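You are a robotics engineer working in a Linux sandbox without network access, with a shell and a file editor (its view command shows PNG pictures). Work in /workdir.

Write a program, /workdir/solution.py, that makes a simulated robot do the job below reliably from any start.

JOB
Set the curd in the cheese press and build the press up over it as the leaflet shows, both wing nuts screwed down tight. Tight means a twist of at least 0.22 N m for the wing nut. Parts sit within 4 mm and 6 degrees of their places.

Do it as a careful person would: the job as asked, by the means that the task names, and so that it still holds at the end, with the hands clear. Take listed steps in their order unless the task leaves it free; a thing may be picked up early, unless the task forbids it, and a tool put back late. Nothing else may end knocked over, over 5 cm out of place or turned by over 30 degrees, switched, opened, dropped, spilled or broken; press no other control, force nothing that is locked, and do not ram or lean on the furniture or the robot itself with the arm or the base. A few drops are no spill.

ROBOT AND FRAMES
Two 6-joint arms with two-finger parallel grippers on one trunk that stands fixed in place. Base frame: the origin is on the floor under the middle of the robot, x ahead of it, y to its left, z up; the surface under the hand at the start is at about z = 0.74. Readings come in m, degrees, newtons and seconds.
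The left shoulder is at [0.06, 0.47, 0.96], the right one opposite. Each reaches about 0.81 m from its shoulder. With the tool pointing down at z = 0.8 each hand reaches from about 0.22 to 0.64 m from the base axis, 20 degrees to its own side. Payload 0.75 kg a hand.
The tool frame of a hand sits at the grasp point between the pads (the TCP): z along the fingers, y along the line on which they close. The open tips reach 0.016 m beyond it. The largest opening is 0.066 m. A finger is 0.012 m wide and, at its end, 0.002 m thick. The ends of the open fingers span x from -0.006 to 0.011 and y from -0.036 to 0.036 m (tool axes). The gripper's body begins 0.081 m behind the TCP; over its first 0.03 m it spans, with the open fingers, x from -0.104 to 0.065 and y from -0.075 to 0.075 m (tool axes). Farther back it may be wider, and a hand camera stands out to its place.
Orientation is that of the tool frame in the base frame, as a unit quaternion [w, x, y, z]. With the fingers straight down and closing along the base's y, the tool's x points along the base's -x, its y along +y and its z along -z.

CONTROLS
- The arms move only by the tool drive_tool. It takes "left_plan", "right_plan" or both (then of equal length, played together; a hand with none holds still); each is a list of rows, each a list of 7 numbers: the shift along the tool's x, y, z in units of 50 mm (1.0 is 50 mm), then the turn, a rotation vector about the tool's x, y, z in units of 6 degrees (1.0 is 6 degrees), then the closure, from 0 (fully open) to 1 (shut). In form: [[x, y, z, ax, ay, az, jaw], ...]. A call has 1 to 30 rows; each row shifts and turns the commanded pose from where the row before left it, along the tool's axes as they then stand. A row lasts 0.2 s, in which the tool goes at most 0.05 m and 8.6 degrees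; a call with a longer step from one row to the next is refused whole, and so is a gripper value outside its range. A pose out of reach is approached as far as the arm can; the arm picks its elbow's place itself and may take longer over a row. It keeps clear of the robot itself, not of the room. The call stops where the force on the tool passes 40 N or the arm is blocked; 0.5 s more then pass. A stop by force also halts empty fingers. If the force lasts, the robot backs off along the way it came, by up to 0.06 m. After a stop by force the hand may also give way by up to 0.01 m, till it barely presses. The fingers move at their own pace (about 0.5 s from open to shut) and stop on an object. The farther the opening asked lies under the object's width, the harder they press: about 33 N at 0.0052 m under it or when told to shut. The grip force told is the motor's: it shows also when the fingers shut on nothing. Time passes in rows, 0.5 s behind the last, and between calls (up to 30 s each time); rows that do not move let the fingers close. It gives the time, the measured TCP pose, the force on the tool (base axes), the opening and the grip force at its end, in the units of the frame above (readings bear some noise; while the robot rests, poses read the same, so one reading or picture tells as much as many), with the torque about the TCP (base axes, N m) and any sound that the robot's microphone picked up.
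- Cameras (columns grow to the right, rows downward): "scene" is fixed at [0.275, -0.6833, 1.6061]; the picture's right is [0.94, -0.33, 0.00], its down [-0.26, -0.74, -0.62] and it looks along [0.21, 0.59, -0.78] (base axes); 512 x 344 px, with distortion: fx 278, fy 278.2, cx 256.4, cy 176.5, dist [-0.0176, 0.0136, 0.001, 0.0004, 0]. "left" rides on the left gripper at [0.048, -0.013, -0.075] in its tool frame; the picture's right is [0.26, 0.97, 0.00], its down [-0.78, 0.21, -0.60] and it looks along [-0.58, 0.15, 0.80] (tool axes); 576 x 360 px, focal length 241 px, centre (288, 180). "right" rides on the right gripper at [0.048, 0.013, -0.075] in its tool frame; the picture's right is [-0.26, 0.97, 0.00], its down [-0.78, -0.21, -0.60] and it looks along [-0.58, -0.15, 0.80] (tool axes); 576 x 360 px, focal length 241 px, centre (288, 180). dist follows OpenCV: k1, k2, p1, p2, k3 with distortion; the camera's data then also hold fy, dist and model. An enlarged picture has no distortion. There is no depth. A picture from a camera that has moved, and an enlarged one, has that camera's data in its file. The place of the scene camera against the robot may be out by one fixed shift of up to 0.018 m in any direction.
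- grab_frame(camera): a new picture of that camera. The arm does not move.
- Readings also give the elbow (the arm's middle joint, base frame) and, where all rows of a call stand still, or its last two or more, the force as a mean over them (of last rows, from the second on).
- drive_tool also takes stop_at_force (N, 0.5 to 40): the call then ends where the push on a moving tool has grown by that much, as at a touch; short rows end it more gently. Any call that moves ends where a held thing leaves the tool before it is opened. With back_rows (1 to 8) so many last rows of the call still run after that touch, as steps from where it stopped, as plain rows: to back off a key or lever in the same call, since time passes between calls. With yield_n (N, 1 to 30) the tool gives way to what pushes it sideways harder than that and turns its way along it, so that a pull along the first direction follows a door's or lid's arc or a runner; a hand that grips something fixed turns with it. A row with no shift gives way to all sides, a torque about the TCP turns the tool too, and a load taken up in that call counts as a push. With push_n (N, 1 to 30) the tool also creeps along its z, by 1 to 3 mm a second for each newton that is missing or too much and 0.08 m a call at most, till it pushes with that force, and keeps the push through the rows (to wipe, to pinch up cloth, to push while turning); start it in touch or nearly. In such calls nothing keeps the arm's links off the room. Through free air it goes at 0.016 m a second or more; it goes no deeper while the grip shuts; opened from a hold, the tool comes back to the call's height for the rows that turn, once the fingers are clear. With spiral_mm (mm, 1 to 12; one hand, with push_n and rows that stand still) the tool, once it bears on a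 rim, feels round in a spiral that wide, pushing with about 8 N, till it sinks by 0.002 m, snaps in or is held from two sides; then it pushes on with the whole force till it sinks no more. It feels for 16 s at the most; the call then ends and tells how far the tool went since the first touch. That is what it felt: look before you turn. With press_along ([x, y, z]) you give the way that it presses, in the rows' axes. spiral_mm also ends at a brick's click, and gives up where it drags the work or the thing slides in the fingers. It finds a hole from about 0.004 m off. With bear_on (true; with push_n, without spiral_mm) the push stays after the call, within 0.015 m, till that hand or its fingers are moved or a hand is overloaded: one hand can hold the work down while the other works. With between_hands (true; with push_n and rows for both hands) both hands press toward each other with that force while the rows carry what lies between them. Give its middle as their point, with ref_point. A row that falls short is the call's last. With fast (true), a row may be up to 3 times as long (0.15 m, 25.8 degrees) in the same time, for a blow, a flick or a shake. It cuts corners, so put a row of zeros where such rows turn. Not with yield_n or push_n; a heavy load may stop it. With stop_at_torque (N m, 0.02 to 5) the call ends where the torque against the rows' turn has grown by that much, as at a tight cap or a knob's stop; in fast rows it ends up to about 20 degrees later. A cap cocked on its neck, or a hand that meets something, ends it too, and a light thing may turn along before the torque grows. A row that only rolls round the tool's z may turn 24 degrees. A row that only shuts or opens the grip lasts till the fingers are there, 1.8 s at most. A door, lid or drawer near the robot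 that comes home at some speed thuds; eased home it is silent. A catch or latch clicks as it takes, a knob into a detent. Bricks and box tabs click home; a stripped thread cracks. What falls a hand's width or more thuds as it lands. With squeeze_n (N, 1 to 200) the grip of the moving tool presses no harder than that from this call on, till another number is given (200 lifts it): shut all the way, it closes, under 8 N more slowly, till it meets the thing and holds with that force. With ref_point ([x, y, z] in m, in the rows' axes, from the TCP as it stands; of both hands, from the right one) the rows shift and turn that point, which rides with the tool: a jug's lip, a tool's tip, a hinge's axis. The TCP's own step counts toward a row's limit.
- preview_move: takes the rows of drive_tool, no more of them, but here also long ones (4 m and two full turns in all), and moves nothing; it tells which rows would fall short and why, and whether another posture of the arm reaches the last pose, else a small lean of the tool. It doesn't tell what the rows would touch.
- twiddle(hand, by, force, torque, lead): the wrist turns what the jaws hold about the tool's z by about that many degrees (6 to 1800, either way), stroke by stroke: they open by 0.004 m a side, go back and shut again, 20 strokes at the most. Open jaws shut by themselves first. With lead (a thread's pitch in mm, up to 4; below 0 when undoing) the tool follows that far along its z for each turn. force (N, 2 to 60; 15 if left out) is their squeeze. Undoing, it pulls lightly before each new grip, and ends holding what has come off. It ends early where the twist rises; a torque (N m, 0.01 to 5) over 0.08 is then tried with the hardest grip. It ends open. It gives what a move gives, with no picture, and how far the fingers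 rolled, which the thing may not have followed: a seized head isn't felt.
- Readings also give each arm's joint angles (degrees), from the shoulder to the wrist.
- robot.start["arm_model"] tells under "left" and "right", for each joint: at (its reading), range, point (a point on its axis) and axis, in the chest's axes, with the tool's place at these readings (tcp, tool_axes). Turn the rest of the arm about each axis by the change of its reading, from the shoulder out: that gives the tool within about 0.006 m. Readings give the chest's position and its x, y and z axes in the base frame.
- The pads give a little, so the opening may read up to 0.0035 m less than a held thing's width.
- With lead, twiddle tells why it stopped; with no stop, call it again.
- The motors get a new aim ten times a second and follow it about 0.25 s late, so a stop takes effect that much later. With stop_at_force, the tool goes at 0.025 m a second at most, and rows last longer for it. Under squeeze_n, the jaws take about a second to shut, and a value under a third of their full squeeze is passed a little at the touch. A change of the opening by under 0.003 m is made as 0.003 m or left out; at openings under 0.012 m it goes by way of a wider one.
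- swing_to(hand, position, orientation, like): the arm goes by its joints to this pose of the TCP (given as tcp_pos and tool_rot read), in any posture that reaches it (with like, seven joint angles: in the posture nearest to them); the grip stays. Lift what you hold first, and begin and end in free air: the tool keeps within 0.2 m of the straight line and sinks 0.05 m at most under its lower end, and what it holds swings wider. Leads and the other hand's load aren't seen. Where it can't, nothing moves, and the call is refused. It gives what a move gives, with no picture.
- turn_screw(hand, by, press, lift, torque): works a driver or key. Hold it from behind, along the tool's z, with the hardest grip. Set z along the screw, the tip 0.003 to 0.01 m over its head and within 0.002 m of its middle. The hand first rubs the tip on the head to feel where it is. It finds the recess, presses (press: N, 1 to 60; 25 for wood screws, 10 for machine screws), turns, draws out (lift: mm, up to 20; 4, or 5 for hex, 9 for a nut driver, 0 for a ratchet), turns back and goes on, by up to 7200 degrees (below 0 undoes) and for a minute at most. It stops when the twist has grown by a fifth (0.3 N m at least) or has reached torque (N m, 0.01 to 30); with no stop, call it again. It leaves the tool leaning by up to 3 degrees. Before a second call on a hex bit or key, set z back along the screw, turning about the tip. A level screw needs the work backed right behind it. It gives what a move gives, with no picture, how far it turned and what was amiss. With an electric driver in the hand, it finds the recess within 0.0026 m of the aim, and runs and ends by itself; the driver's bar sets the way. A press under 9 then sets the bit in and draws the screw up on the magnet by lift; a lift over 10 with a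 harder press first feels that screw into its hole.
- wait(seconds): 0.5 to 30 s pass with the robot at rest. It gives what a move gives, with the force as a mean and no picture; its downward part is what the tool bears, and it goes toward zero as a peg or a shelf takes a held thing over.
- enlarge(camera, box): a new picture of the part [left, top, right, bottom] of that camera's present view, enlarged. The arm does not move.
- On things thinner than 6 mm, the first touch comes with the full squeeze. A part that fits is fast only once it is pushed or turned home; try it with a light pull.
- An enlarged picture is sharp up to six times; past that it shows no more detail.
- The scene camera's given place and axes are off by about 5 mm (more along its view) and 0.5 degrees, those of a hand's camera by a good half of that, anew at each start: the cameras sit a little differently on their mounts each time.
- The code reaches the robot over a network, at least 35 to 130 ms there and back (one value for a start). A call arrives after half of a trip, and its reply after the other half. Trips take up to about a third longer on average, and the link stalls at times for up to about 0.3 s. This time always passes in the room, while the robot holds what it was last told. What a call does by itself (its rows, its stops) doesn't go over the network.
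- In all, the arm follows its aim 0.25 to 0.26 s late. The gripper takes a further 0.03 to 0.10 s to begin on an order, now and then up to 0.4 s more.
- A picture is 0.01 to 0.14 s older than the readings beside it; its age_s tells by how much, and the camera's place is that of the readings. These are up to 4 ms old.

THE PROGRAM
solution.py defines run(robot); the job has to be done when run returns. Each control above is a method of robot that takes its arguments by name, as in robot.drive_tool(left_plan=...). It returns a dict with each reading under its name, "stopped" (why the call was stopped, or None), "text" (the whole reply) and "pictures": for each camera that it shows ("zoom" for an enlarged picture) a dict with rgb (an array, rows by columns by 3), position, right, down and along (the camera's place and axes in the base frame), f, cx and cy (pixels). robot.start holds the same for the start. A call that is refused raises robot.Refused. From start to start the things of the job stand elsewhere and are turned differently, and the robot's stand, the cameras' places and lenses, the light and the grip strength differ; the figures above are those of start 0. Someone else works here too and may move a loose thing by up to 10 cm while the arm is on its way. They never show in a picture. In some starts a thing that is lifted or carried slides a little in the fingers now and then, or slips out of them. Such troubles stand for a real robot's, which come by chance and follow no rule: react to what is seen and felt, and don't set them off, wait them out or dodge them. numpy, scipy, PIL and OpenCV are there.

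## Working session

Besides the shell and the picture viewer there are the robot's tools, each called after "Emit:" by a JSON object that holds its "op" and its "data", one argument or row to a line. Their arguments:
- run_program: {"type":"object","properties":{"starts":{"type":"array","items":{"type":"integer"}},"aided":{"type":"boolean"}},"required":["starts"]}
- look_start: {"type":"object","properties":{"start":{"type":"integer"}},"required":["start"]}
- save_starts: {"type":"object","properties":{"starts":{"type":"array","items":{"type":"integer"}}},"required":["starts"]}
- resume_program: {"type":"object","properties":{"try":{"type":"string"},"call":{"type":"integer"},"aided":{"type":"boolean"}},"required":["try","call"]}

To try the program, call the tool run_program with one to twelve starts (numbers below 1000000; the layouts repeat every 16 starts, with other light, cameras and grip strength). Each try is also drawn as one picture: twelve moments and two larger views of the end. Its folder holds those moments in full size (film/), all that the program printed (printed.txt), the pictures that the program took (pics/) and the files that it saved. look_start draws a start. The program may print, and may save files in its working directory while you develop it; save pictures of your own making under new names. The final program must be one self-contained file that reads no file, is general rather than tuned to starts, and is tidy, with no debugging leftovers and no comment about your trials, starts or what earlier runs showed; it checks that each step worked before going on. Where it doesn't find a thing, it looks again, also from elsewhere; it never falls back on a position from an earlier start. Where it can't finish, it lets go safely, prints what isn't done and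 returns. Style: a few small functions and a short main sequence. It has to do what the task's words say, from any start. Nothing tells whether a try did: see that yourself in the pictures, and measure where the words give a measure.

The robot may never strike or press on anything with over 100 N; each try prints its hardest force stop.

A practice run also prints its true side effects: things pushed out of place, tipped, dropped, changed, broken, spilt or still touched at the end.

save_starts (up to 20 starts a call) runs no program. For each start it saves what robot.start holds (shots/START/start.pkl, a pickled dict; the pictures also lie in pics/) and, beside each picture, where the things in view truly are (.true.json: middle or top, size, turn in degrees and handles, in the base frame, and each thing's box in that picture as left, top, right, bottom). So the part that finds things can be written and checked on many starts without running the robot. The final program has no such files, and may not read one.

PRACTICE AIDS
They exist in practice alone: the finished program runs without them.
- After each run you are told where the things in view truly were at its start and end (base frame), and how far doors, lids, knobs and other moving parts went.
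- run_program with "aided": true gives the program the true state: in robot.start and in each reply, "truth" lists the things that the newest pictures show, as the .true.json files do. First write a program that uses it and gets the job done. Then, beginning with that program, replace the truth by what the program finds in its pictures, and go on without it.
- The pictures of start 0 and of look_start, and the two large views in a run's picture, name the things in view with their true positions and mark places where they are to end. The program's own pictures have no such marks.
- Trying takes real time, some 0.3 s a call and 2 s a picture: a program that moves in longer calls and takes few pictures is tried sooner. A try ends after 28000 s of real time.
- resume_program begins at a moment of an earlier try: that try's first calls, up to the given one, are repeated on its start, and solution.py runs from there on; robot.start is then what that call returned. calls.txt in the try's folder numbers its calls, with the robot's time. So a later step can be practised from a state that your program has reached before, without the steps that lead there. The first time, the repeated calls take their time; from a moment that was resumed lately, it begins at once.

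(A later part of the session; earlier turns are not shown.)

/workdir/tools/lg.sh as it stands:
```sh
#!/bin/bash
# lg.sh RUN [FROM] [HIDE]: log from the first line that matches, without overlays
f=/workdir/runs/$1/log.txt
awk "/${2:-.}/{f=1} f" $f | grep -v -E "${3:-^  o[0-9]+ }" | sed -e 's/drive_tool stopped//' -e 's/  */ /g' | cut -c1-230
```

```bash
cd /workdir; for s in 3 14; do echo == $s; tools/lg.sh 031_start$s . '^  (o[0-9]+ |sink|mouth|examined)' | cut -c1-200; done
```

```text
== 3
tall [('base', '[397. 44. 0.] tilt 0 yaw 87'), ('leaflet', '[ 729. -296. 0.] tilt 0 yaw -90')] call 6
calibrated left 13 [404. 30. 0.] tilt 0 yaw 87 [-0. 0.11 -0.29 0.14 -2.44 -0.06] call 37
calibrated right 13 [403. 31. 0.] tilt 0 yaw 87 [ 1.13 0.06 -0.29 -2.61 -3.06 6.39] call 72
SURVEY errors leaflet ?, board ?, dish 0, hoop 1, follower 1, bar 2, bar 2, block 1, washer 2, washer 2, spring 3, spring 1, nut 1, nut 2 call 175 t 2249
PLAN dish [290. 263. 1.] tilt 1 yaw 0 left lean 0 [ 4. -68. 24.] final call 175
 sighted dish foot 26.5 [-1.6 -0.1 25.9] tilt 0.5 o37
 TRUTH [0.393, 0.031] -93.0 dish[1, 0, 26]/0 t 2376
PLAN hoop [590. 237. 1.] tilt 0 yaw -0 left lean 0 [ 4. -47. 72.] final call 210
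 sighted hoop foot 31.1 [-2.1 0.2 30.8] tilt 0.4 o48
 TRUTH [0.393, 0.031] -93.0 dish[1, 0, 26]/0 hoop[1, 0, 30]/0 t 2875
PLAN follower [533. 428. 1.] tilt 0 yaw -0 left lean 0 [ 4. 0. 32.] final call 241
 sighted follower foot 79.1 [-1.4 -0.9 78.8] tilt 0.4 o62
 TRUTH [0.393, 0.031] -93.0 dish[1, 0, 26]/0 hoop[1, 0, 30]/0 follower[1, 1, 78]/0 t 2972
PLAN block [335. 443. -1.] tilt 0 yaw 0 left lean 0 [ 4. 0. 42.] final call 277
 sighted block foot 93.1 [-2.6 -0.6 92.8] tilt 0.8 o75
 TRUTH [0.393, 0.031] -93.0 hoop[1, 0, 30]/0 follower[2, 1, 78]/0 block[2, 1, 92]/0 t 3058
PLAN bar [ 363. -270. 1.] tilt 1 yaw 85 right lean 30 [ 8. 0. 17.] final call 315
 sighted bar foot 137.7 [ 0.7 0. 137.3] tilt 1.0 o96
 TRUTH [0.393, 0.031] -93.0 follower[2, 1, 78]/0 block[2, 1, 92]/0 bar[0, 0, 137]/0 t 3164
PLAN spring [239. 42. -1.] tilt 4 yaw 0 left lean 0 [ 4. 0. 37.] final call 368
TROUBLE the spring is not where it was call 371 in ['persist', 'fit_part', 'take', 'lost']
SURVEY errors leaflet ?, board ?, bar 2, washer 1, washer 2, spring 1, nut 1, nut 2, spring 1 call 384 t 3229
PLAN spring [242. 39. -2.] tilt 2 yaw 0 left lean 0 [ 4. 0. 37.] final call 384
 sighted spring foot 153.3 [ 95. -0. 153.3] tilt 0.4 o138
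 TRUTH [0.393, 0.031] -93.0 block[1, 1, 92]/0 bar[-1, 0, 132]/3 spring[-96, -1, 151]/0 t 3430
PLAN spring [ 591. -141. 0.] tilt 2 yaw 0 right lean 20 [ 0. 0. 38.] final call 477
 sighted spring foot 154.7 [-96. -0.6 154.6] tilt 0.9 o187
 TRUTH [0.393, 0.031] -93.0 block[2, 1, 92]/0 bar[0, 0, 137]/0 spring[94, 0, 155]/0 t 3687
PLAN bar [ 281. -269. 1.] tilt 1 yaw 94 right lean 30 [ 8. 0. 17.] final call 609
TROUBLE the bar did not go in call 777 in ['run', 'persist', 'fit_part', 'seat']
SURVEY errors leaflet ?, board 2, bar 128, washer 1, washer 2, nut 1, nut 2 call 797 t 4083
PLAN bar [ 339. -380. 1.] tilt 0 yaw 0 right lean 30 [33. 0. 17.] final call 797
 sighted bar foot 196.5 [ 1.2 0.2 196.1] tilt 0.7 o282
 TRUTH [0.393, 0.031] -93.0 block[2, 1, 92]/0 bar[0, 0, 137]/0 bar[-1, 0, 195]/0 t 4243
PLAN washer [ 499. -249. 16.] tilt 3 yaw 0 right lean 50 [-7. 0. 12.] final call 880
 sighted washer foot 213.2 [ 95.1 0.7 213.2] tilt 0.1 o297
 TRUTH [0.393, 0.031] -93.0 spring[-96, 0, 155]/0 bar[-1, 0, 195]/0 washer[-95, 0, 213]/0 t 4335
PLAN washer [ 499. -304. 16.] tilt 1 yaw 0 right lean 10 [ 2. 0. 14.] final call 929
 sighted washer foot 214.0 [-95.9 0.3 213.9] tilt 0.7 o309
 TRUTH [0.393, 0.031] -93.0 bar[-1, 0, 195]/0 washer[-95, -1, 213]/0 washer[94, 1, 213]/0 t 4401
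PLAN nut [ 536. -202. 9.] tilt 88 yaw 78 right lean 90 [-12. 0. 19.] final call 964
 sighted nut foot 224.2 [ 95.6 0.3 224.1] tilt 0.3 o326
 TRUTH [0.393, 0.032] -93.0 washer[-94, 0, 213]/0 washer[95, 0, 213]/0 nut[-94, 0, 223]/0 t 4526
PLAN nut [ 573. -345. 10.] tilt 87 yaw -55 right lean 80 [12. 0. 14.] final call 1025
 sighted nut foot 224.0 [-95.4 0.3 223.6] tilt 1.5 o337
 TRUTH [0.393, 0.032] -93.0 washer[95, 0, 213]/0 nut[-94, 0, 223]/0 nut[95, 0, 223]/0 t 4599
 sighted nut foot 224.2 [-95.5 0.6 223.7] tilt 1.7 o341
 stroke right 0 from z 224.2 yaw -48 seen [-0.7 0.6 0.3 -0.7] False end torque 0.15 true before [(213, -55.0, 0), (223, -138.0, 0)] call 1085 t 4662
 stroke right 0 from z 223.5 yaw 80 seen [ -1. 1.1 0.6 -10.2] False end torque 0.14 true before [(213, -55.0, 0), (222, -20.0, 0)] call 1093 t 4697
 stroke right 0 from z 222.9 yaw -100 seen [ -0.9 1. 0.4 -10.2] False end torque 0.15 true before [(213, -55.0, 0), (221, 160.0, 0)] call 1101 t 4734
 stroke right 0 from z 222.3 yaw 80 seen [-1. 1. 0.3 -9.7] False end torque 0.1 true before [(213, -55.0, 0), (221, -20.0, 0)] call 1109 t 4768
 stroke right 0 from z 221.7 yaw -100 seen [-1.1 0.7 -0.1 -9.2] False end torque 0.18 true before [(213, -55.0, 0), (220, 160.0, 0)] call 1117 t 4802
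 stroke right 0 from z 221.1 yaw 80 seen [-1. 0.8 0.1 -9.5] False end torque 0.13 true before [(213, -55.0, 0), (220, -20.0, 0)] call 1125 t 4837
 stroke right 0 from z 220.6 yaw -100 seen [-1. 0.8 0.1 -9.7] False end torque 0.11 true before [(213, -55.0, 0), (219, 160.0, 0)] call 1134 t 4876
 stroke right 0 from z 220.0 yaw 80 seen [ -1.1 1. 0.6 -13.3] False end torque 0.12 true before [(213, -55.0, 0), (218, -23.0, 0)] call 1142 t 4914
 stroke right 0 from z 219.4 yaw -100 seen [-1.3 0.7 -0.1 -9.5] False end torque 0.15 true before [(213, -55.0, 0), (218, 160.0, 0)] call 1150 t 4952
 stroke right 0 from z 218.8 yaw 80 seen [-0.8 1. 0.3 -9.6] False end torque 0.12 true before [(213, -55.0, 0), (217, -20.0, 0)] call 1159 t 4991
 stroke right 0 from z 218.2 yaw -100 seen [ -0.9 1. 0.3 -14. ] False end torque 0.14 true before [(213, -55.0, 0), (216, 156.0, 0)] call 1168 t 5032
 stroke right 0 from z 217.6 yaw 80 seen [-1. 0.8 -0. -9.4] False end torque 0.11 true before [(213, -55.0, 0), (216, -20.0, 0)] call 1176 t 5073
 stroke right 0 from z 217.0 yaw -100 seen [-1.1 0.7 -0.1 -9.6] False end torque 0.14 true before [(212, -55.0, 1), (215, 160.0, 0)] call 1184 t 5118
 sighted nut foot 215.9 [-95.9 0.8 215.5] tilt 1.1 o358
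 sighted nut foot 223.9 [ 95.7 0.5 223.7] tilt 1.3 o362
 stroke left 0 from z 223.9 yaw 11 seen [0.2 0.6 1. 0.5] False end torque 0.13 true before [(215, -123.0, 1), (223, 102.0, 0)] call 1211 t 5197
 stroke left 0 from z 223.3 yaw 165 seen [ 0.2 0.1 1.2 -10.4] False end torque 0.12 true before [(215, -123.0, 1), (222, -115.0, 0)] call 1219 t 5235
 stroke left 0 from z 222.7 yaw -15 seen [ 0.2 0.5 1.4 -10.4] False end torque 0.13 true before [(215, -123.0, 1), (222, 65.0, 0)] call 1227 t 5271
 stroke left 0 from z 222.1 yaw 165 seen [ 0.3 0.3 1.1 -10.7] False end torque 0.14 true before [(215, -123.0, 1), (221, -115.0, 0)] call 1236 t 5306
 stroke left 0 from z 221.5 yaw -15 seen [ 0.4 0.2 1. -10.5] False end torque 0.12 true before [(215, -123.0, 1), (220, 65.0, 0)] call 1244 t 5341
 stroke left 0 from z 220.9 yaw 165 seen [ 0.2 0.3 1.1 -10.5] False end torque 0.13 true before [(215, -123.0, 1), (220, -115.0, 0)] call 1252 t 5376
 stroke left 0 from z 220.3 yaw -15 seen [ 0.3 0.3 0.7 -10.2] False end torque 0.12 true before [(215, -123.0, 1), (219, 65.0, 0)] call 1260 t 5414
 stroke left 0 from z 219.7 yaw 165 seen [ 0.3 0.1 0.8 -10.4] False end torque 0.19 true before [(215, -123.0, 1), (218, -115.0, 0)] call 1268 t 5451
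 stroke left 0 from z 219.1 yaw -15 seen [ 0.5 0.2 0.6 -10. ] False end torque 0.2 true before [(214, -124.0, 1), (218, 65.0, 0)] call 1276 t 5488
 STOPPED call 1283 stopped in row 2 (left hand): the held thing left the tool; the commanded pose is now the 
 stroke left 0 from z 218.5 yaw 165 seen [ 0.3 0.5 0.8 -9.6] False end torque 0.25 true before [(214, -124.0, 1), (217, -114.0, 0)] call 1284 t 5528
 STOPPED call 1292 stopped in row 2 (left hand): the held thing left the tool; the commanded pose is now the 
 stroke left 0 from z 218.0 yaw -15 seen [ 0.1 0.2 0.8 -9.5] False end torque 0.4 true before [(213, -124.0, 1), (217, 66.0, 0)] call 1293 t 5572
 STOPPED call 1299 stopped in row 24 (left hand): the torque grew by the amount asked; the commanded pose is 
 twist True [0.18 0.21 0.76] went 0.1
 stroke left 0 from z 217.4 yaw 166 seen [ 0.2 0.3 0.7 -7.6] True end torque 0.31 true before [(213, -124.0, 0), (216, -112.0, 0)] call 1302 t 5622
 sighted nut foot 216.0 [ 94.7 1.8 215.6] tilt 1.8 o378
 sighted nut foot 216.0 [-96.4 0.8 215.8] tilt 0.7 o382
 STOPPED call 1324 stopped in row 12 (right hand): the torque grew by the amount asked; the commanded pose is
 STOPPED call 1326 stopped in row 1 (right hand): the held thing left the tool; the commanded pose is now the
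 twist False [ 0.05 -0.12 0.07] went 15.3
 stroke right 0 from z 216.0 yaw 73 seen [-0.8 1.2 0. 0.5] False end torque 0.1 true before [(212, -55.0, 0), (215, -16.0, 0)] call 1333 t 5669
 STOPPED call 1342 stopped in row 12 (right hand): the torque grew by the amount asked; the commanded pose is
 twist True [-0.03 0.06 0.62] went 1.8
 STOPPED call 1345 stopped in row 2 (right hand): the held thing left the tool; the commanded pose is now the
 stroke right 0 from z 216.0 yaw 64 seen [-3.2 -1.5 -2.3 6.3] True end torque 0.08 true before [(212, -57.0, 0), (215, -20.0, 0)] call 1346 t 5691
 sighted nut foot 216.9 [ 95.5 -0. 216.6] tilt 1.5 o388
 STOPPED call 1361 stopped in row 13 (left hand): the torque grew by the amount asked; the commanded pose is 
 twist True [-0.11 -0.16 0.66] went 0.2
 STOPPED call 1363 stopped in row 2 (left hand): the held thing left the tool; the commanded pose is now the 
 stroke left 0 from z 216.9 yaw 10 seen [ 0.2 0.3 0.5 -0. ] True end torque 0.3 true before [(212, -126.0, 0), (215, 100.0, 0)] call 1364 t 5723
 sighted nut foot 215.7 [-96.2 -0.1 215.6] tilt 0.5 o393
 STOPPED call 1379 stopped in row 12 (right hand): the torque grew by the amount asked; the commanded pose is
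 twist True [-0.05 0.01 0.64] went 1.0
 STOPPED call 1382 stopped in row 2 (right hand): the held thing left the tool; the commanded pose is now the
 stroke right 0 from z 215.7 yaw 68 seen [-0.6 0.3 -0. 0.9] True end torque 0.08 true before [(212, -57.0, 0), (215, -22.0, 0)] call 1383 t 5765
 TRUTH [0.392, 0.029] -95.0 washer[95, 0, 212]/0 nut[-95, -1, 215]/0 nut[95, 0, 215]/0 t 5769
END [1387] t 5769
== 14
tall [('base', '[461. 36. 0.] tilt 0 yaw 162'), ('leaflet', '[ 745. -216. 0.] tilt 0 yaw -90')] call 6
calibrated left 13 [457. 38. 0.] tilt 0 yaw 162 [ 0. 0.13 -0.07 0.9 2.02 0.61] call 35
calibrated right 13 [456. 35. 0.] tilt 0 yaw 162 [ 1.16 0.47 -0.14 -4.46 1.67 -3.06] call 64
SURVEY errors leaflet ?, board ?, dish 1, hoop 1, follower 2, bar 0, bar 1, block 2, washer 1, washer 1, spring 406, spring 1, nut 1, nut 1 call 165 t 2079
PLAN dish [295. 329. 1.] tilt 1 yaw 0 left lean 0 [ 4. -68. 24.] final call 165
 sighted dish foot 27.8 [ 0.5 0.9 27.1] tilt 0.5 o38
 TRUTH [0.461, 0.036] -18.0 dish[-1, -1, 26]/0 t 2211
PLAN hoop [522. 253. 1.] tilt 0 yaw -0 left lean 10 [ 2. -47. 73.] final call 203
 sighted hoop foot 30.7 [-1.1 2.2 30.3] tilt 0.4 o49
 TRUTH [0.461, 0.036] -18.0 dish[-1, -1, 26]/0 hoop[1, -2, 30]/0 t 2296
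PULL [456. 35. 0.] tilt 0 yaw 162 1 [0. 0.24 0. ] left expect (array([0.42, 0.22, 0.74]), 123.59231391555913) call 234
 STOPPED call 240 stopped in row 11 (left hand): the held thing left the tool; the commanded pose is now the
 TRUTH [0.452, 0.057] -26.0 dish[-1, 0, 26]/0 hoop[-2, 1, 30]/0 t 2338
PULL [447. 57. 0.] tilt 0 yaw 154 1 [0. 0.21 0. ] left expect (array([0.41, 0.23, 0.74]), 122.51843052587428) call 248
 STOPPED call 256 stopped in row 15 (left hand): the held thing left the tool; the commanded pose is now the
 TRUTH [0.441, 0.09] -36.0 dish[-1, 1, 26]/0 hoop[-3, 2, 30]/0 t 2391
PULL [436. 89. 0.] tilt 0 yaw 144 1 [0. 0.15 0. ] left expect (array([0.41, 0.21, 0.74]), 122.75288799027676) call 264
 STOPPED call 271 stopped in row 15 (left hand): the held thing left the tool; the commanded pose is now the
 TRUTH [0.429, 0.128] -45.0 dish[-1, 1, 26]/0 hoop[-2, 2, 30]/0 t 2437
PULL [423. 127. 0.] tilt 0 yaw 135 1 [-0.06 0.04 0. ] left expect (array([0.36, 0.17, 0.74]), 138.8530370514345) call 281
 TRUTH [0.385, 0.166] -38.0 dish[1, 1, 26]/0 hoop[-1, 1, 30]/0 t 2889
PLAN follower [548. 509. 1.] tilt 0 yaw 0 left lean 0 [ 4. 0. 32.] final call 296
 sighted follower foot 78.8 [ 0.7 0.3 77.9] tilt 1.2 o70
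 TRUTH [0.385, 0.166] -38.0 dish[1, 1, 26]/0 hoop[-1, 1, 30]/0 follower[-1, 1, 78]/0 t 2967
PLAN block [263. 512. -1.] tilt 0 yaw -0 left lean 0 [ 4. 0. 42.] final call 332
 sighted block foot 93.5 [-1.4 -0.3 93. ] tilt 1.5 o83
 TRUTH [0.385, 0.166] -38.0 hoop[1, 1, 30]/0 follower[2, 0, 78]/0 block[2, 0, 92]/0 t 3052
PLAN bar [ 355. -241. -1.] tilt 1 yaw 90 right lean 0 [ 4. 0. 20.] via [ 0.34 -0.02 0.74] call 368
PLAN bar [341. -21. 1.] tilt 1 yaw -30 left lean 0 [ 4. 0. 20.] final call 393
 sighted bar foot 137.0 [ 0.3 -0.2 136.8] tilt 0.6 o125
 TRUTH [0.385, 0.166] -38.0 follower[2, 0, 78]/0 block[2, 0, 92]/0 bar[0, 1, 137]/0 t 3281
PLAN spring [264. 510. 26.] tilt 4 yaw -0 left lean 0 [ 4. 0. 37.] final call 495
TROUBLE the spring is not where it was call 498 in ['persist', 'fit_part', 'take', 'lost']
SURVEY errors leaflet ?, board ?, bar 1, washer 1, washer 2, spring 1, nut 2, nut 2, spring 1 call 554 t 3467
PLAN spring [258. 103. -0.] tilt 1 yaw 0 left lean 10 [ 5. 0. 36.] final call 554
 sighted spring foot 155.2 [ 96.4 -0.2 155.1] tilt 0.6 o148
 TRUTH [0.385, 0.166] -38.0 block[2, 0, 92]/0 bar[0, 1, 137]/0 spring[-95, 0, 155]/0 t 3548
PLAN spring [258. -14. -1.] tilt 1 yaw 0 left lean 10 [ 2. 0. 38.] final call 600
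TROUBLE the spring did not go in call 767 in ['run', 'persist', 'fit_part', 'seat']
SURVEY errors leaflet ?, board ?, bar 2, washer 1, washer 2, nut 2, nut 2, spring 44 call 786 t 3946
PLAN spring [297. 3. 1.] tilt 2 yaw -60 left lean 10 [ 2. 0. 38.] final call 786
 sighted spring foot 154.3 [-95.8 -0.5 154.2] tilt 0.7 o238
 TRUTH [0.385, 0.166] -38.0 bar[1, 1, 137]/0 spring[-95, 0, 155]/0 spring[95, 0, 155]/0 t 4049
PLAN bar [ 261. -270. -0.] tilt 1 yaw 77 right lean 0 [ 4. 0. 20.] via [0.3 0. 0.74] call 832
PLAN bar [302. 1. -0.] tilt 2 yaw 120 left lean 0 [ 4. 0. 20.] final call 856
 sighted bar foot 196.0 [ 0.4 0.2 195.7] tilt 0.7 o276
 TRUTH [0.385, 0.166] -38.0 block[2, 0, 92]/0 bar[1, 1, 137]/0 bar[0, 0, 195]/0 t 4283
PLAN washer [ 484. -257. 14.] tilt 2 yaw -0 right lean 50 [12. 0. 6.] final call 942
TROUBLE the washer did not go in call 1196 in ['run', 'persist', 'fit_part', 'seat']
SURVEY errors leaflet ?, board ?, washer 318, washer 1, nut 1, nut 2 call 1213 t 4855
PLAN washer [303. 3. -0.] tilt 0 yaw -0 left lean 0 [ 4. 0. 14.] final call 1213
 sighted washer foot 213.2 [ 95.6 -0.6 213. ] tilt 0.8 o330
 TRUTH [0.385, 0.166] -38.0 bar[1, 1, 137]/0 bar[0, 0, 195]/0 washer[-95, 1, 213]/0 t 4941
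PLAN washer [ 484. -312. 14.] tilt 2 yaw 0 right lean 50 [-7. 0. 12.] final call 1247
 sighted washer foot 213.9 [-96.2 0. 213.8] tilt 0.6 o345
 TRUTH [0.385, 0.166] -38.0 bar[0, 0, 195]/0 washer[-95, 1, 213]/0 washer[95, 0, 213]/0 t 5043
PLAN nut [ 395. -237. 7.] tilt 92 yaw 57 right lean 90 [17. -6. 6.] via [ 0.49 -0.45 0.75] call 1292
PLAN nut [ 543. -169. 7.] tilt 87 yaw 104 right lean 80 [12. 0. 14.] final call 1320
 STOPPED call 1322 stopped in row 11 (right hand): the force on the tool passed its limit at 40 N (the readin
TROUBLE the right arm was stopped on its way call 1322 in ['fit_part', 'take', 'go', 'travel']
SURVEY errors leaflet ?, board ?, nut 2, nut 236 call 1328 t 5129
PLAN nut [ 543. -169. 7.] tilt 87 yaw 104 right lean 90 [-12. 0. 19.] final call 1328
TROUBLE the base is not where it was call 1349 in ['run', 'persist', 'fit_part', 'find_mouth']
SURVEY errors leaflet ?, board ?, nut 265, nut 235 call 1365 t 5233
PLAN nut [289. 0. 8.] tilt 91 yaw 92 right lean 70 [15. 0. 17.] final call 1365
TROUBLE the nut was missed by the fingers call 1382 in ['persist', 'fit_part', 'take', 'lost']
SURVEY errors leaflet ?, board ?, nut 235, nut 276 call 1398 t 5318
PLAN nut [287. 6. 10.] tilt 90 yaw -57 left lean 80 [12. 0. 14.] final call 1398
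 sighted nut foot 222.8 [ 95.4 -0.1 222.7] tilt 0.6 o379
 TRUTH [0.385, 0.166] -38.0 washer[-95, 1, 213]/0 washer[95, 0, 213]/0 nut[-95, 1, 223]/0 t 5396
PLAN nut [ 493. -450. 5.] tilt 92 yaw -142 right lean 90 [18. -4. 6.] via [0.29 0.01 0.75] call 1430
PLAN nut [293. 7. 9.] tilt 88 yaw -143 right lean 50 [-7. 0. 26.] final call 1458
 sighted nut foot 223.6 [-95.8 -0.3 223.5] tilt 0.6 o396
 TRUTH [0.385, 0.166] -38.0 washer[95, 0, 213]/0 nut[95, 0, 223]/0 nut[-95, 1, 223]/0 t 5532
 sighted nut foot 222.8 [-96. -0.1 222.7] tilt 0.3 o400
 stroke left 0 from z 222.8 yaw 52 seen [-0.1 0.3 0.4 0.8] False end torque 0.12 true before [(213, 29.0, 0), (223, 142.0, 0)] call 1512 t 5569
 stroke left 0 from z 222.5 yaw -13 seen [ 0. 0.3 1.3 -8.8] False end torque 0.13 true before [(213, 29.0, 0), (223, 67.0, 0)] call 1520 t 5603
 stroke left 0 from z 221.9 yaw 167 seen [ 0.4 0.2 0.9 -9.5] False end torque 0.15 true before [(213, 29.0, 0), (222, -113.0, 0)] call 1528 t 5638
 stroke left 0 from z 221.3 yaw -13 seen [ 0.4 0.3 0.8 -9.9] False end torque 0.19 true before [(213, 29.0, 0), (221, 67.0, 0)] call 1536 t 5673
 stroke left 0 from z 220.8 yaw 167 seen [ 0.1 0.3 1.3 -6.1] False end torque 0.14 true before [(213, 29.0, 0), (221, -110.0, 0)] call 1544 t 5707
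 stroke left 0 from z 220.2 yaw -13 seen [ 0. 0.3 0.7 -9.8] False end torque 0.16 true before [(213, 29.0, 0), (220, 67.0, 0)] call 1552 t 5741
 stroke left 0 from z 219.6 yaw 167 seen [ 0.1 0.4 1.1 -9.1] False end torque 0.15 true before [(213, 29.0, 0), (220, -113.0, 0)] call 1560 t 5776
 stroke left 0 from z 219.0 yaw -13 seen [ 0.4 0.1 1. -4.1] False end torque 0.13 true before [(213, 29.0, 0), (219, 73.0, 0)] call 1571 t 5813
 stroke left 0 from z 218.4 yaw 167 seen [ 0.2 0.5 0.9 -9.5] False end torque 0.14 true before [(213, 29.0, 0), (218, -113.0, 0)] call 1581 t 5848
 stroke left 0 from z 217.8 yaw -13 seen [ 0.3 0.4 0.9 -6.2] False end torque 0.13 true before [(213, 29.0, 0), (218, 70.0, 0)] call 1589 t 5885
 stroke left 0 from z 217.2 yaw 167 seen [ 0.1 0.5 1.1 -9.2] False end torque 0.13 true before [(213, 29.0, 0), (217, -113.0, 0)] call 1598 t 5920
 sighted nut foot 217.5 [-95.8 0.2 217.1] tilt 1.3 o415
 sighted nut foot 224.2 [ 95.6 0. 223.9] tilt 1.5 o419
 stroke left 0 from z 224.2 yaw -159 seen [0.5 0.5 0.4 1.4] False end torque 0.18 true before [(213, 106.0, 0), (223, 112.0, 0)] call 1623 t 5993
 stroke left 0 from z 223.5 yaw -15 seen [ 1. 0.1 0.2 -9.7] False end torque 0.11 true before [(213, 106.0, 0), (222, -116.0, 0)] call 1631 t 6035
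 stroke left 0 from z 222.9 yaw 165 seen [ 1. 0.4 0.6 -9.8] False end torque 0.11 true before [(213, 106.0, 0), (221, 65.0, 0)] call 1639 t 6077
 stroke left 0 from z 222.3 yaw -15 seen [ 0.9 0.5 0.3 -9.9] False end torque 0.13 true before [(213, 106.0, 0), (221, -115.0, 0)] call 1649 t 6121
 stroke left 0 from z 221.7 yaw 165 seen [ 1.1 0.3 0.2 -9.9] False end torque 0.13 true before [(213, 106.0, 0), (220, 64.0, 0)] call 1657 t 6159
 stroke left 0 from z 221.1 yaw -15 seen [ 1. 0.1 0.3 -10.1] False end torque 0.16 true before [(213, 106.0, 0), (220, -115.0, 0)] call 1665 t 6197
 stroke left 0 from z 220.5 yaw 165 seen [ 1.1 0.4 0.3 -9.8] False end torque 0.1 true before [(213, 106.0, 0), (219, 65.0, 0)] call 1673 t 6239
 stroke left 0 from z 220.0 yaw -15 seen [ 0.9 0.4 0.5 -10.1] False end torque 0.11 true before [(213, 106.0, 0), (218, -115.0, 0)] call 1681 t 6277
 stroke left 0 from z 219.4 yaw 165 seen [ 0.9 0.4 0.3 -9.9] False end torque 0.14 true before [(213, 106.0, 0), (218, 64.0, 0)] call 1689 t 6316
 stroke left 0 from z 218.8 yaw -15 seen [ 0.9 0.2 0.3 -10.1] False end torque 0.17 true before [(213, 106.0, 0), (217, -115.0, 0)] call 1697 t 6358
 stroke left 0 from z 218.2 yaw 165 seen [ 0.6 0.3 0.1 -9. ] False end torque 0.1 true before [(213, 106.0, 0), (216, 65.0, 0)] call 1705 t 6401
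 stroke left 0 from z 217.6 yaw -15 seen [ 0.8 0.1 -0.1 -8.9] False end torque 0.18 true before [(213, 106.0, 0), (216, -115.0, 0)] call 1713 t 6446
 STOPPED call 1719 stopped in row 29 (left hand): the torque grew by the amount asked; the commanded pose is 
 twist True [ 0.06 -0.02 0.81] went 0.4
 STOPPED call 1721 stopped in row 2 (left hand): the held thing left the tool; the commanded pose is now the 
 stroke left 0 from z 217.0 yaw 165 seen [ 0.5 0.1 -0. -8.6] True end torque 0.4 true before [(212, 106.0, 0), (215, 65.0, 0)] call 1722 t 6493
CAP reached
 TRUTH [0.385, 0.166] -38.0 washer[95, 0, 213]/0 nut[-95, 1, 215]/0 nut[95, 0, 216]/0 t 6502
END [1726] t 6502
```

```bash
cd /workdir; free -m; nproc; for s in 0 2 9 12; do echo == $s; ls runs/031_start$s 2>/dev/null | grep -v '^o' | tr '\n' ' '; tail -5 runs/031_start$s/printed.txt 2>/dev/null; tools/lg.sh 031_start$s . '^  (o[0-9]+ |sink|mouth)' 2>/dev/null| cut -c1-200 | tail -8; done; for s in 8 10 13; do echo == $s; cat runs/031_start$s/printed.txt; tools/lg.sh 031_start$s . '^  (o[0-9]+ |sink|mouth|examined)' | cut -c1-200; done
```

```text
               total        used        free      shared  buff/cache   available
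Mem:            3984         363        3647          13         196        3621
Swap:              0           0           0
2
== 0
log.txt pics printed.txt solution.py  examined spring True [ 550. -184. 0.] tilt 3 yaw -0 moved [ 1. -1. -1.] call 156
 examined spring True [ 594. -304. -0.] tilt 3 yaw 0 moved [1. 2. 0.] call 160
 examined nut True [577. -28. 11.] tilt 89 yaw -24 moved [ 0. -1. 2.] call 164
 examined nut False [274. 282. 16.] tilt 90 yaw -60 moved [0. 0. 0.] call 169
 examined nut False [ 267. -445. 24.] tilt 91 yaw -24 moved [0. 0. 0.] call 175
 examined nut False [251. -15. 8.] tilt 90 yaw -172 moved [0. 0. 0.] call 179
 examined nut False [ 255. -462. 8.] tilt 90 yaw 125 moved [0. 0. 0.] call 183
 examined nut False [274. 227. 16.] tilt 90 yaw -160 moved [0. 0. 0.] call 188
== 2
log.txt pics printed.txt solution.py  examined spring True [ 227. -129. 0.] tilt 1 yaw 0 moved [ 2. -0. 0.] call 158
 examined spring False [367. 462. 16.] tilt 1 yaw -0 moved [0. 0. 0.] call 163
 examined spring False [ 373. -389. 0.] tilt 0 yaw -0 moved [0. 0. 0.] call 168
 examined spring False [ 300. -341. 23.] tilt 67 yaw -94 moved [0. 0. 0.] call 172
 examined nut False [224. 136. 24.] tilt 90 yaw -18 moved [0. 0. 0.] call 177
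 examined nut False [533. 384. 16.] tilt 90 yaw 87 moved [0. 0. 0.] call 181
 examined nut False [ 387. -402. 17.] tilt 92 yaw 73 moved [0. 0. 0.] call 186
 examined nut False [332. 462. 8.] tilt 89 yaw 87 moved [0. 0. 0.] call 191
== 9
log.txt pics printed.txt solution.py TROUBLE the press's base or the leaflet is not to be found call 23 in ['run', 'take_stock', 'persist', 'find_tall_things']
TROUBLE the press's base or the leaflet is not to be found call 44 in ['run', 'take_stock', 'persist', 'find_tall_things']
TROUBLE the press's base or the leaflet is not to be found call 65 in ['run', 'take_stock', 'persist', 'find_tall_things']
TROUBLE the press's base or the leaflet is not to be found call 86 in ['run', 'take_stock', 'persist', 'find_tall_things']
TROUBLE the press's base or the leaflet is not to be found call 107 in ['run', 'take_stock', 'persist', 'find_tall_things']
TROUBLE the press's base or the leaflet is not to be found call 128 in ['run', 'take_stock', 'persist', 'find_tall_things']
TROUBLE the press's base or the leaflet is not to be found call 149 in ['run', 'take_stock', 'persist', 'find_tall_things']
== 12
calls.txt film film.png log.txt pics printed.txt solution.py calibrated left 13 [554. 31. 0.] tilt 0 yaw 7 [-0. 0.42 -0.8 -0.05 -0.84 0.31] call 38
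calibrated right 13 [549. 26. 0.] tilt 0 yaw 7 [-0.46 0.16 -0.07 -0.75 1.76 -2.86] call 73
 examined board True [ 461. -291. 0.] tilt 0 yaw -91 moved [-0. 0. 0.] call 119
 examined dish True [284. 250. 1.] tilt 1 yaw 0 moved [-1. 0. 2.] call 124
 examined hoop True [503. 215. 0.] tilt 0 yaw 0 moved [ 0. 0. -0.] call 128
 examined follower True [422. 407. 2.] tilt 0 yaw -0 moved [1. 0. 1.] call 132
 examined bar True [ 312. -355. -1.] tilt 0 yaw 78 moved [-1. 0. -1.] call 137
 examined bar True [ 396. -122. 1.] tilt 0 yaw 177 moved [1. 0. 0.] call 141
== 8
tall [('base', '[433. 53. 0.] tilt 0 yaw 89'), ('leaflet', '[ 777. -224. 0.] tilt 0 yaw -88')] call 6
calibrated left 13 [435. 47. 0.] tilt 0 yaw 89 [ 0. 0.05 -0.01 0.11 -0.11 -1.27] call 35
calibrated right 13 [433. 47. 0.] tilt 0 yaw 89 [-1.06 -0.13 0.38 2.71 0.41 4.57] call 66
TROUBLE a nut is not to be found call 233 in ['run', 'take_stock', 'persist', 'survey']
SURVEY errors leaflet ?, board ?, dish 1, hoop 1, follower 2, bar 1, bar 0, block 1, washer 2, washer 2, spring 1, spring 1, nut 1 call 233 t 2827
TROUBLE a nut is not to be found call 350 in ['take_stock', 'persist', 'recover', 'survey']
SURVEY errors leaflet ?, board ?, dish 2, hoop 2, follower 3, bar 1, bar 1, block 2, washer 2, washer 1, spring 2, spring 0, nut 1 call 350 t 3264
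TROUBLE a nut is not to be found call 467 in ['take_stock', 'persist', 'recover', 'survey']
SURVEY errors leaflet ?, board ?, dish 1, hoop 2, follower 2, bar 2, bar 0, block 2, washer 2, washer 2, spring 1, spring 1, nut 1 call 467 t 3609
SURVEY errors leaflet ?, board ?, dish 1, hoop 2, follower 2, bar 1, bar 0, block 2, washer 2, washer 1, spring 1, spring 0, nut 1, nut 2 call 518 t 3736
SURVEY errors leaflet ?, board ?, dish 1, hoop 2, follower 2, bar 1, bar 0, block 2, washer 2, washer 1, spring 1, spring 0, nut 1, nut 2 call 518 t 3736
PLAN dish [396. 295. 1.] tilt 0 yaw -0 left lean 0 [ 4. -68. 24.] final call 518
TROUBLE the base is not where it was call 537 in ['run', 'persist', 'fit_part', 'find_mouth']
SURVEY errors leaflet ?, board ?, dish 93, hoop 10, follower 11, bar 10, bar 9, block 10, washer 10, washer 9, spring 9, spring 9, nut 9, nut 10 call 553 t 3847
PLAN dish [297. 280. 0.] tilt 1 yaw -15 left lean 10 [ 5. -68. 23.] final call 553
 STOPPED call 567 stopped in row 13 (left hand): the held thing left the tool; the commanded pose is now the
TROUBLE the dish slipped out of the fingers call 567 in ['travel', 'drive', 'send', 'lost']
TROUBLE a dish is not to be found call 662 in ['run', 'persist', 'recover', 'survey']
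SURVEY errors leaflet ?, board ?, hoop 10, follower 10, bar 9, bar 9, block 10, washer 10, washer 9, spring 9, spring 8, nut 9, nut 10 call 662 t 4140
TROUBLE a dish is not to be found call 743 in ['run', 'persist', 'recover', 'survey']
SURVEY errors leaflet ?, board ?, hoop 10, follower 11, bar 10, bar 9, block 10, washer 10, washer 10, spring 9, spring 9, nut 9, nut 10 call 743 t 4308
TROUBLE a dish is not to be found call 824 in ['run', 'persist', 'recover', 'survey']
SURVEY errors leaflet ?, board ?, hoop 10, follower 11, bar 9, bar 9, block 10, washer 10, washer 9, spring 9, spring 9, nut 9, nut 10 call 824 t 4468
TROUBLE a dish is not to be found call 906 in ['run', 'persist', 'recover', 'survey']
SURVEY errors leaflet ?, board ?, hoop 11, follower 11, bar 10, bar 9, block 10, washer 10, washer 10, spring 9, spring 9, nut 9, nut 10 call 906 t 4644
TROUBLE a dish is not to be found call 988 in ['run', 'persist', 'recover', 'survey']
SURVEY errors leaflet ?, board ?, hoop 10, follower 11, bar 10, bar 9, block 10, washer 10, washer 9, spring 9, spring 9, nut 9, nut 10 call 988 t 4813
TROUBLE a dish is not to be found call 1070 in ['run', 'persist', 'recover', 'survey']
SURVEY errors leaflet ?, board ?, hoop 10, follower 10, bar 9, bar 8, block 10, washer 10, washer 9, spring 9, spring 8, nut 9, nut 10 call 1070 t 4996
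Not done from fitting a dish on: a dish is not to be found.
 TRUTH [0.428, 0.053] -94.0 dish[-63, 13, 1]/90 t 5011
END [1073] t 5011
== 10
tall [('leaflet', '[ 737. -216. 0.] tilt 0 yaw -88'), ('base', '[356. -18. 0.] tilt 0 yaw 70')] call 8
calibrated left 13 [377. 9. 0.] tilt 0 yaw 70 [ 0. 0.35 -0.7 3.69 0.01 0.41] call 39
calibrated right 13 [371. 6. 0.] tilt 0 yaw 70 [-0.29 0.03 -0.38 3.33 -3.09 -0.7 ] call 69
SURVEY errors leaflet ?, board ?, dish 2, hoop 2, follower 4, bar 4, bar 5, block 2, washer 5, washer 5, spring 4, spring 5, nut 3, nut 2 call 221 t 2407
PLAN dish [299. 251. 1.] tilt 1 yaw 0 left lean 0 [ 4. -68. 24.] final call 221
 STOPPED call 237 stopped in row 22 (left hand): the held thing left the tool; the commanded pose is now the
TROUBLE the dish slipped out of the fingers call 237 in ['travel', 'drive', 'send', 'lost']
TROUBLE a dish is not to be found call 333 in ['run', 'persist', 'recover', 'survey']
SURVEY errors leaflet ?, board ?, hoop 1, follower 5, bar 5, bar 6, block 2, washer 5, washer 5, spring 3, spring 4, nut 2, nut 0 call 333 t 3134
TROUBLE a dish is not to be found call 414 in ['run', 'persist', 'recover', 'survey']
SURVEY errors leaflet ?, board ?, hoop 1, follower 3, bar 6, bar 6, block 1, washer 6, washer 6, spring 5, spring 5, nut 4, nut 2 call 414 t 3329
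TROUBLE a dish is not to be found call 495 in ['run', 'persist', 'recover', 'survey']
SURVEY errors leaflet ?, board ?, hoop 2, follower 3, bar 5, bar 5, block 2, washer 5, washer 5, spring 4, spring 5, nut 3, nut 2 call 495 t 3506
TROUBLE a dish is not to be found call 577 in ['run', 'persist', 'recover', 'survey']
SURVEY errors leaflet ?, board ?, hoop 3, follower 3, bar 5, bar 5, block 2, washer 5, washer 6, spring 5, spring 5, nut 4, nut 3 call 577 t 3672
TROUBLE a dish is not to be found call 658 in ['run', 'persist', 'recover', 'survey']
SURVEY errors leaflet ?, board ?, hoop 3, follower 3, bar 5, bar 5, block 2, washer 6, washer 6, spring 5, spring 6, nut 4, nut 3 call 658 t 3841
TROUBLE a dish is not to be found call 739 in ['run', 'persist', 'recover', 'survey']
SURVEY errors leaflet ?, board ?, hoop 2, follower 4, bar 4, bar 5, block 2, washer 5, washer 5, spring 4, spring 4, nut 3, nut 2 call 739 t 4035
TROUBLE a dish is not to be found call 820 in ['run', 'persist', 'recover', 'survey']
SURVEY errors leaflet ?, board ?, hoop 1, follower 3, bar 6, bar 6, block 1, washer 6, washer 6, spring 5, spring 5, nut 4, nut 2 call 820 t 4223
Not done from fitting a dish on: a dish is not to be found.
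 TRUTH [0.364, 0.0] -111.0 dish[-75, -30, -3]/90 t 4238
END [823] t 4238
== 13
tall [('base', '[375. -50. 0.] tilt 0 yaw 92'), ('leaflet', '[ 681. -344. 0.] tilt 0 yaw -102')] call 14
calibrated left 13 [379. -27. 0.] tilt 0 yaw 91 [ 0. -0.3 0.52 -1.73 -1.42 -2.93] call 46
calibrated right 13 [385. -20. 0.] tilt 0 yaw 92 [-1.32 -0.38 0.04 4.99 -1.13 -3.27] call 76
TROUBLE a spring is not to be found call 269 in ['run', 'take_stock', 'persist', 'survey']
SURVEY errors leaflet ?, board ?, dish 1, hoop 1, follower 2, bar 1, bar 1, block 1, washer 2, washer 2, spring 1, nut 1 call 269 t 3063
TROUBLE a spring is not to be found call 402 in ['take_stock', 'persist', 'recover', 'survey']
SURVEY errors leaflet ?, board ?, dish 1, hoop 2, follower 1, bar 3, bar 3, block 1, washer 3, washer 3, spring 2, nut 2 call 402 t 3528
TROUBLE a nut is not to be found call 516 in ['take_stock', 'persist', 'recover', 'survey']
SURVEY errors leaflet ?, board ?, dish 1, hoop 1, follower 2, bar 2, bar 2, block 1, washer 2, washer 2, spring 1, nut 1, spring 2 call 516 t 3900
TROUBLE a nut is not to be found call 624 in ['take_stock', 'persist', 'recover', 'survey']
SURVEY errors leaflet ?, board ?, dish 1, hoop 1, follower 3, bar 1, bar 1, block 2, washer 2, washer 1, spring 1, nut 1, spring 1 call 624 t 4255
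TROUBLE a nut is not to be found call 729 in ['take_stock', 'persist', 'recover', 'survey']
SURVEY errors leaflet ?, board ?, dish 1, hoop 1, follower 2, bar 2, bar 2, block 1, washer 3, washer 2, spring 2, nut 1, spring 2 call 729 t 4540
TROUBLE a nut is not to be found call 846 in ['take_stock', 'persist', 'recover', 'survey']
SURVEY errors leaflet ?, board ?, dish 2, hoop 2, follower 2, bar 4, bar 4, block 1, washer 4, washer 4, spring 3, nut 3, spring 4 call 846 t 4924
TROUBLE a nut is not to be found call 949 in ['take_stock', 'persist', 'recover', 'survey']
SURVEY errors leaflet ?, board ?, dish 1, hoop 1, follower 1, bar 2, bar 2, block 1, washer 2, washer 2, spring 2, nut 1, spring 2 call 949 t 5234
TROUBLE a nut is not to be found call 1050 in ['take_stock', 'persist', 'recover', 'survey']
SURVEY errors leaflet ?, board ?, dish 1, hoop 1, follower 2, bar 2, bar 2, block 1, washer 3, washer 2, spring 2, nut 1, spring 2 call 1050 t 5527
Not done from finding the parts on: a nut is not to be found.
 TRUTH [0.382, -0.022] 92.0 t 5534
END [1053] t 5534
```

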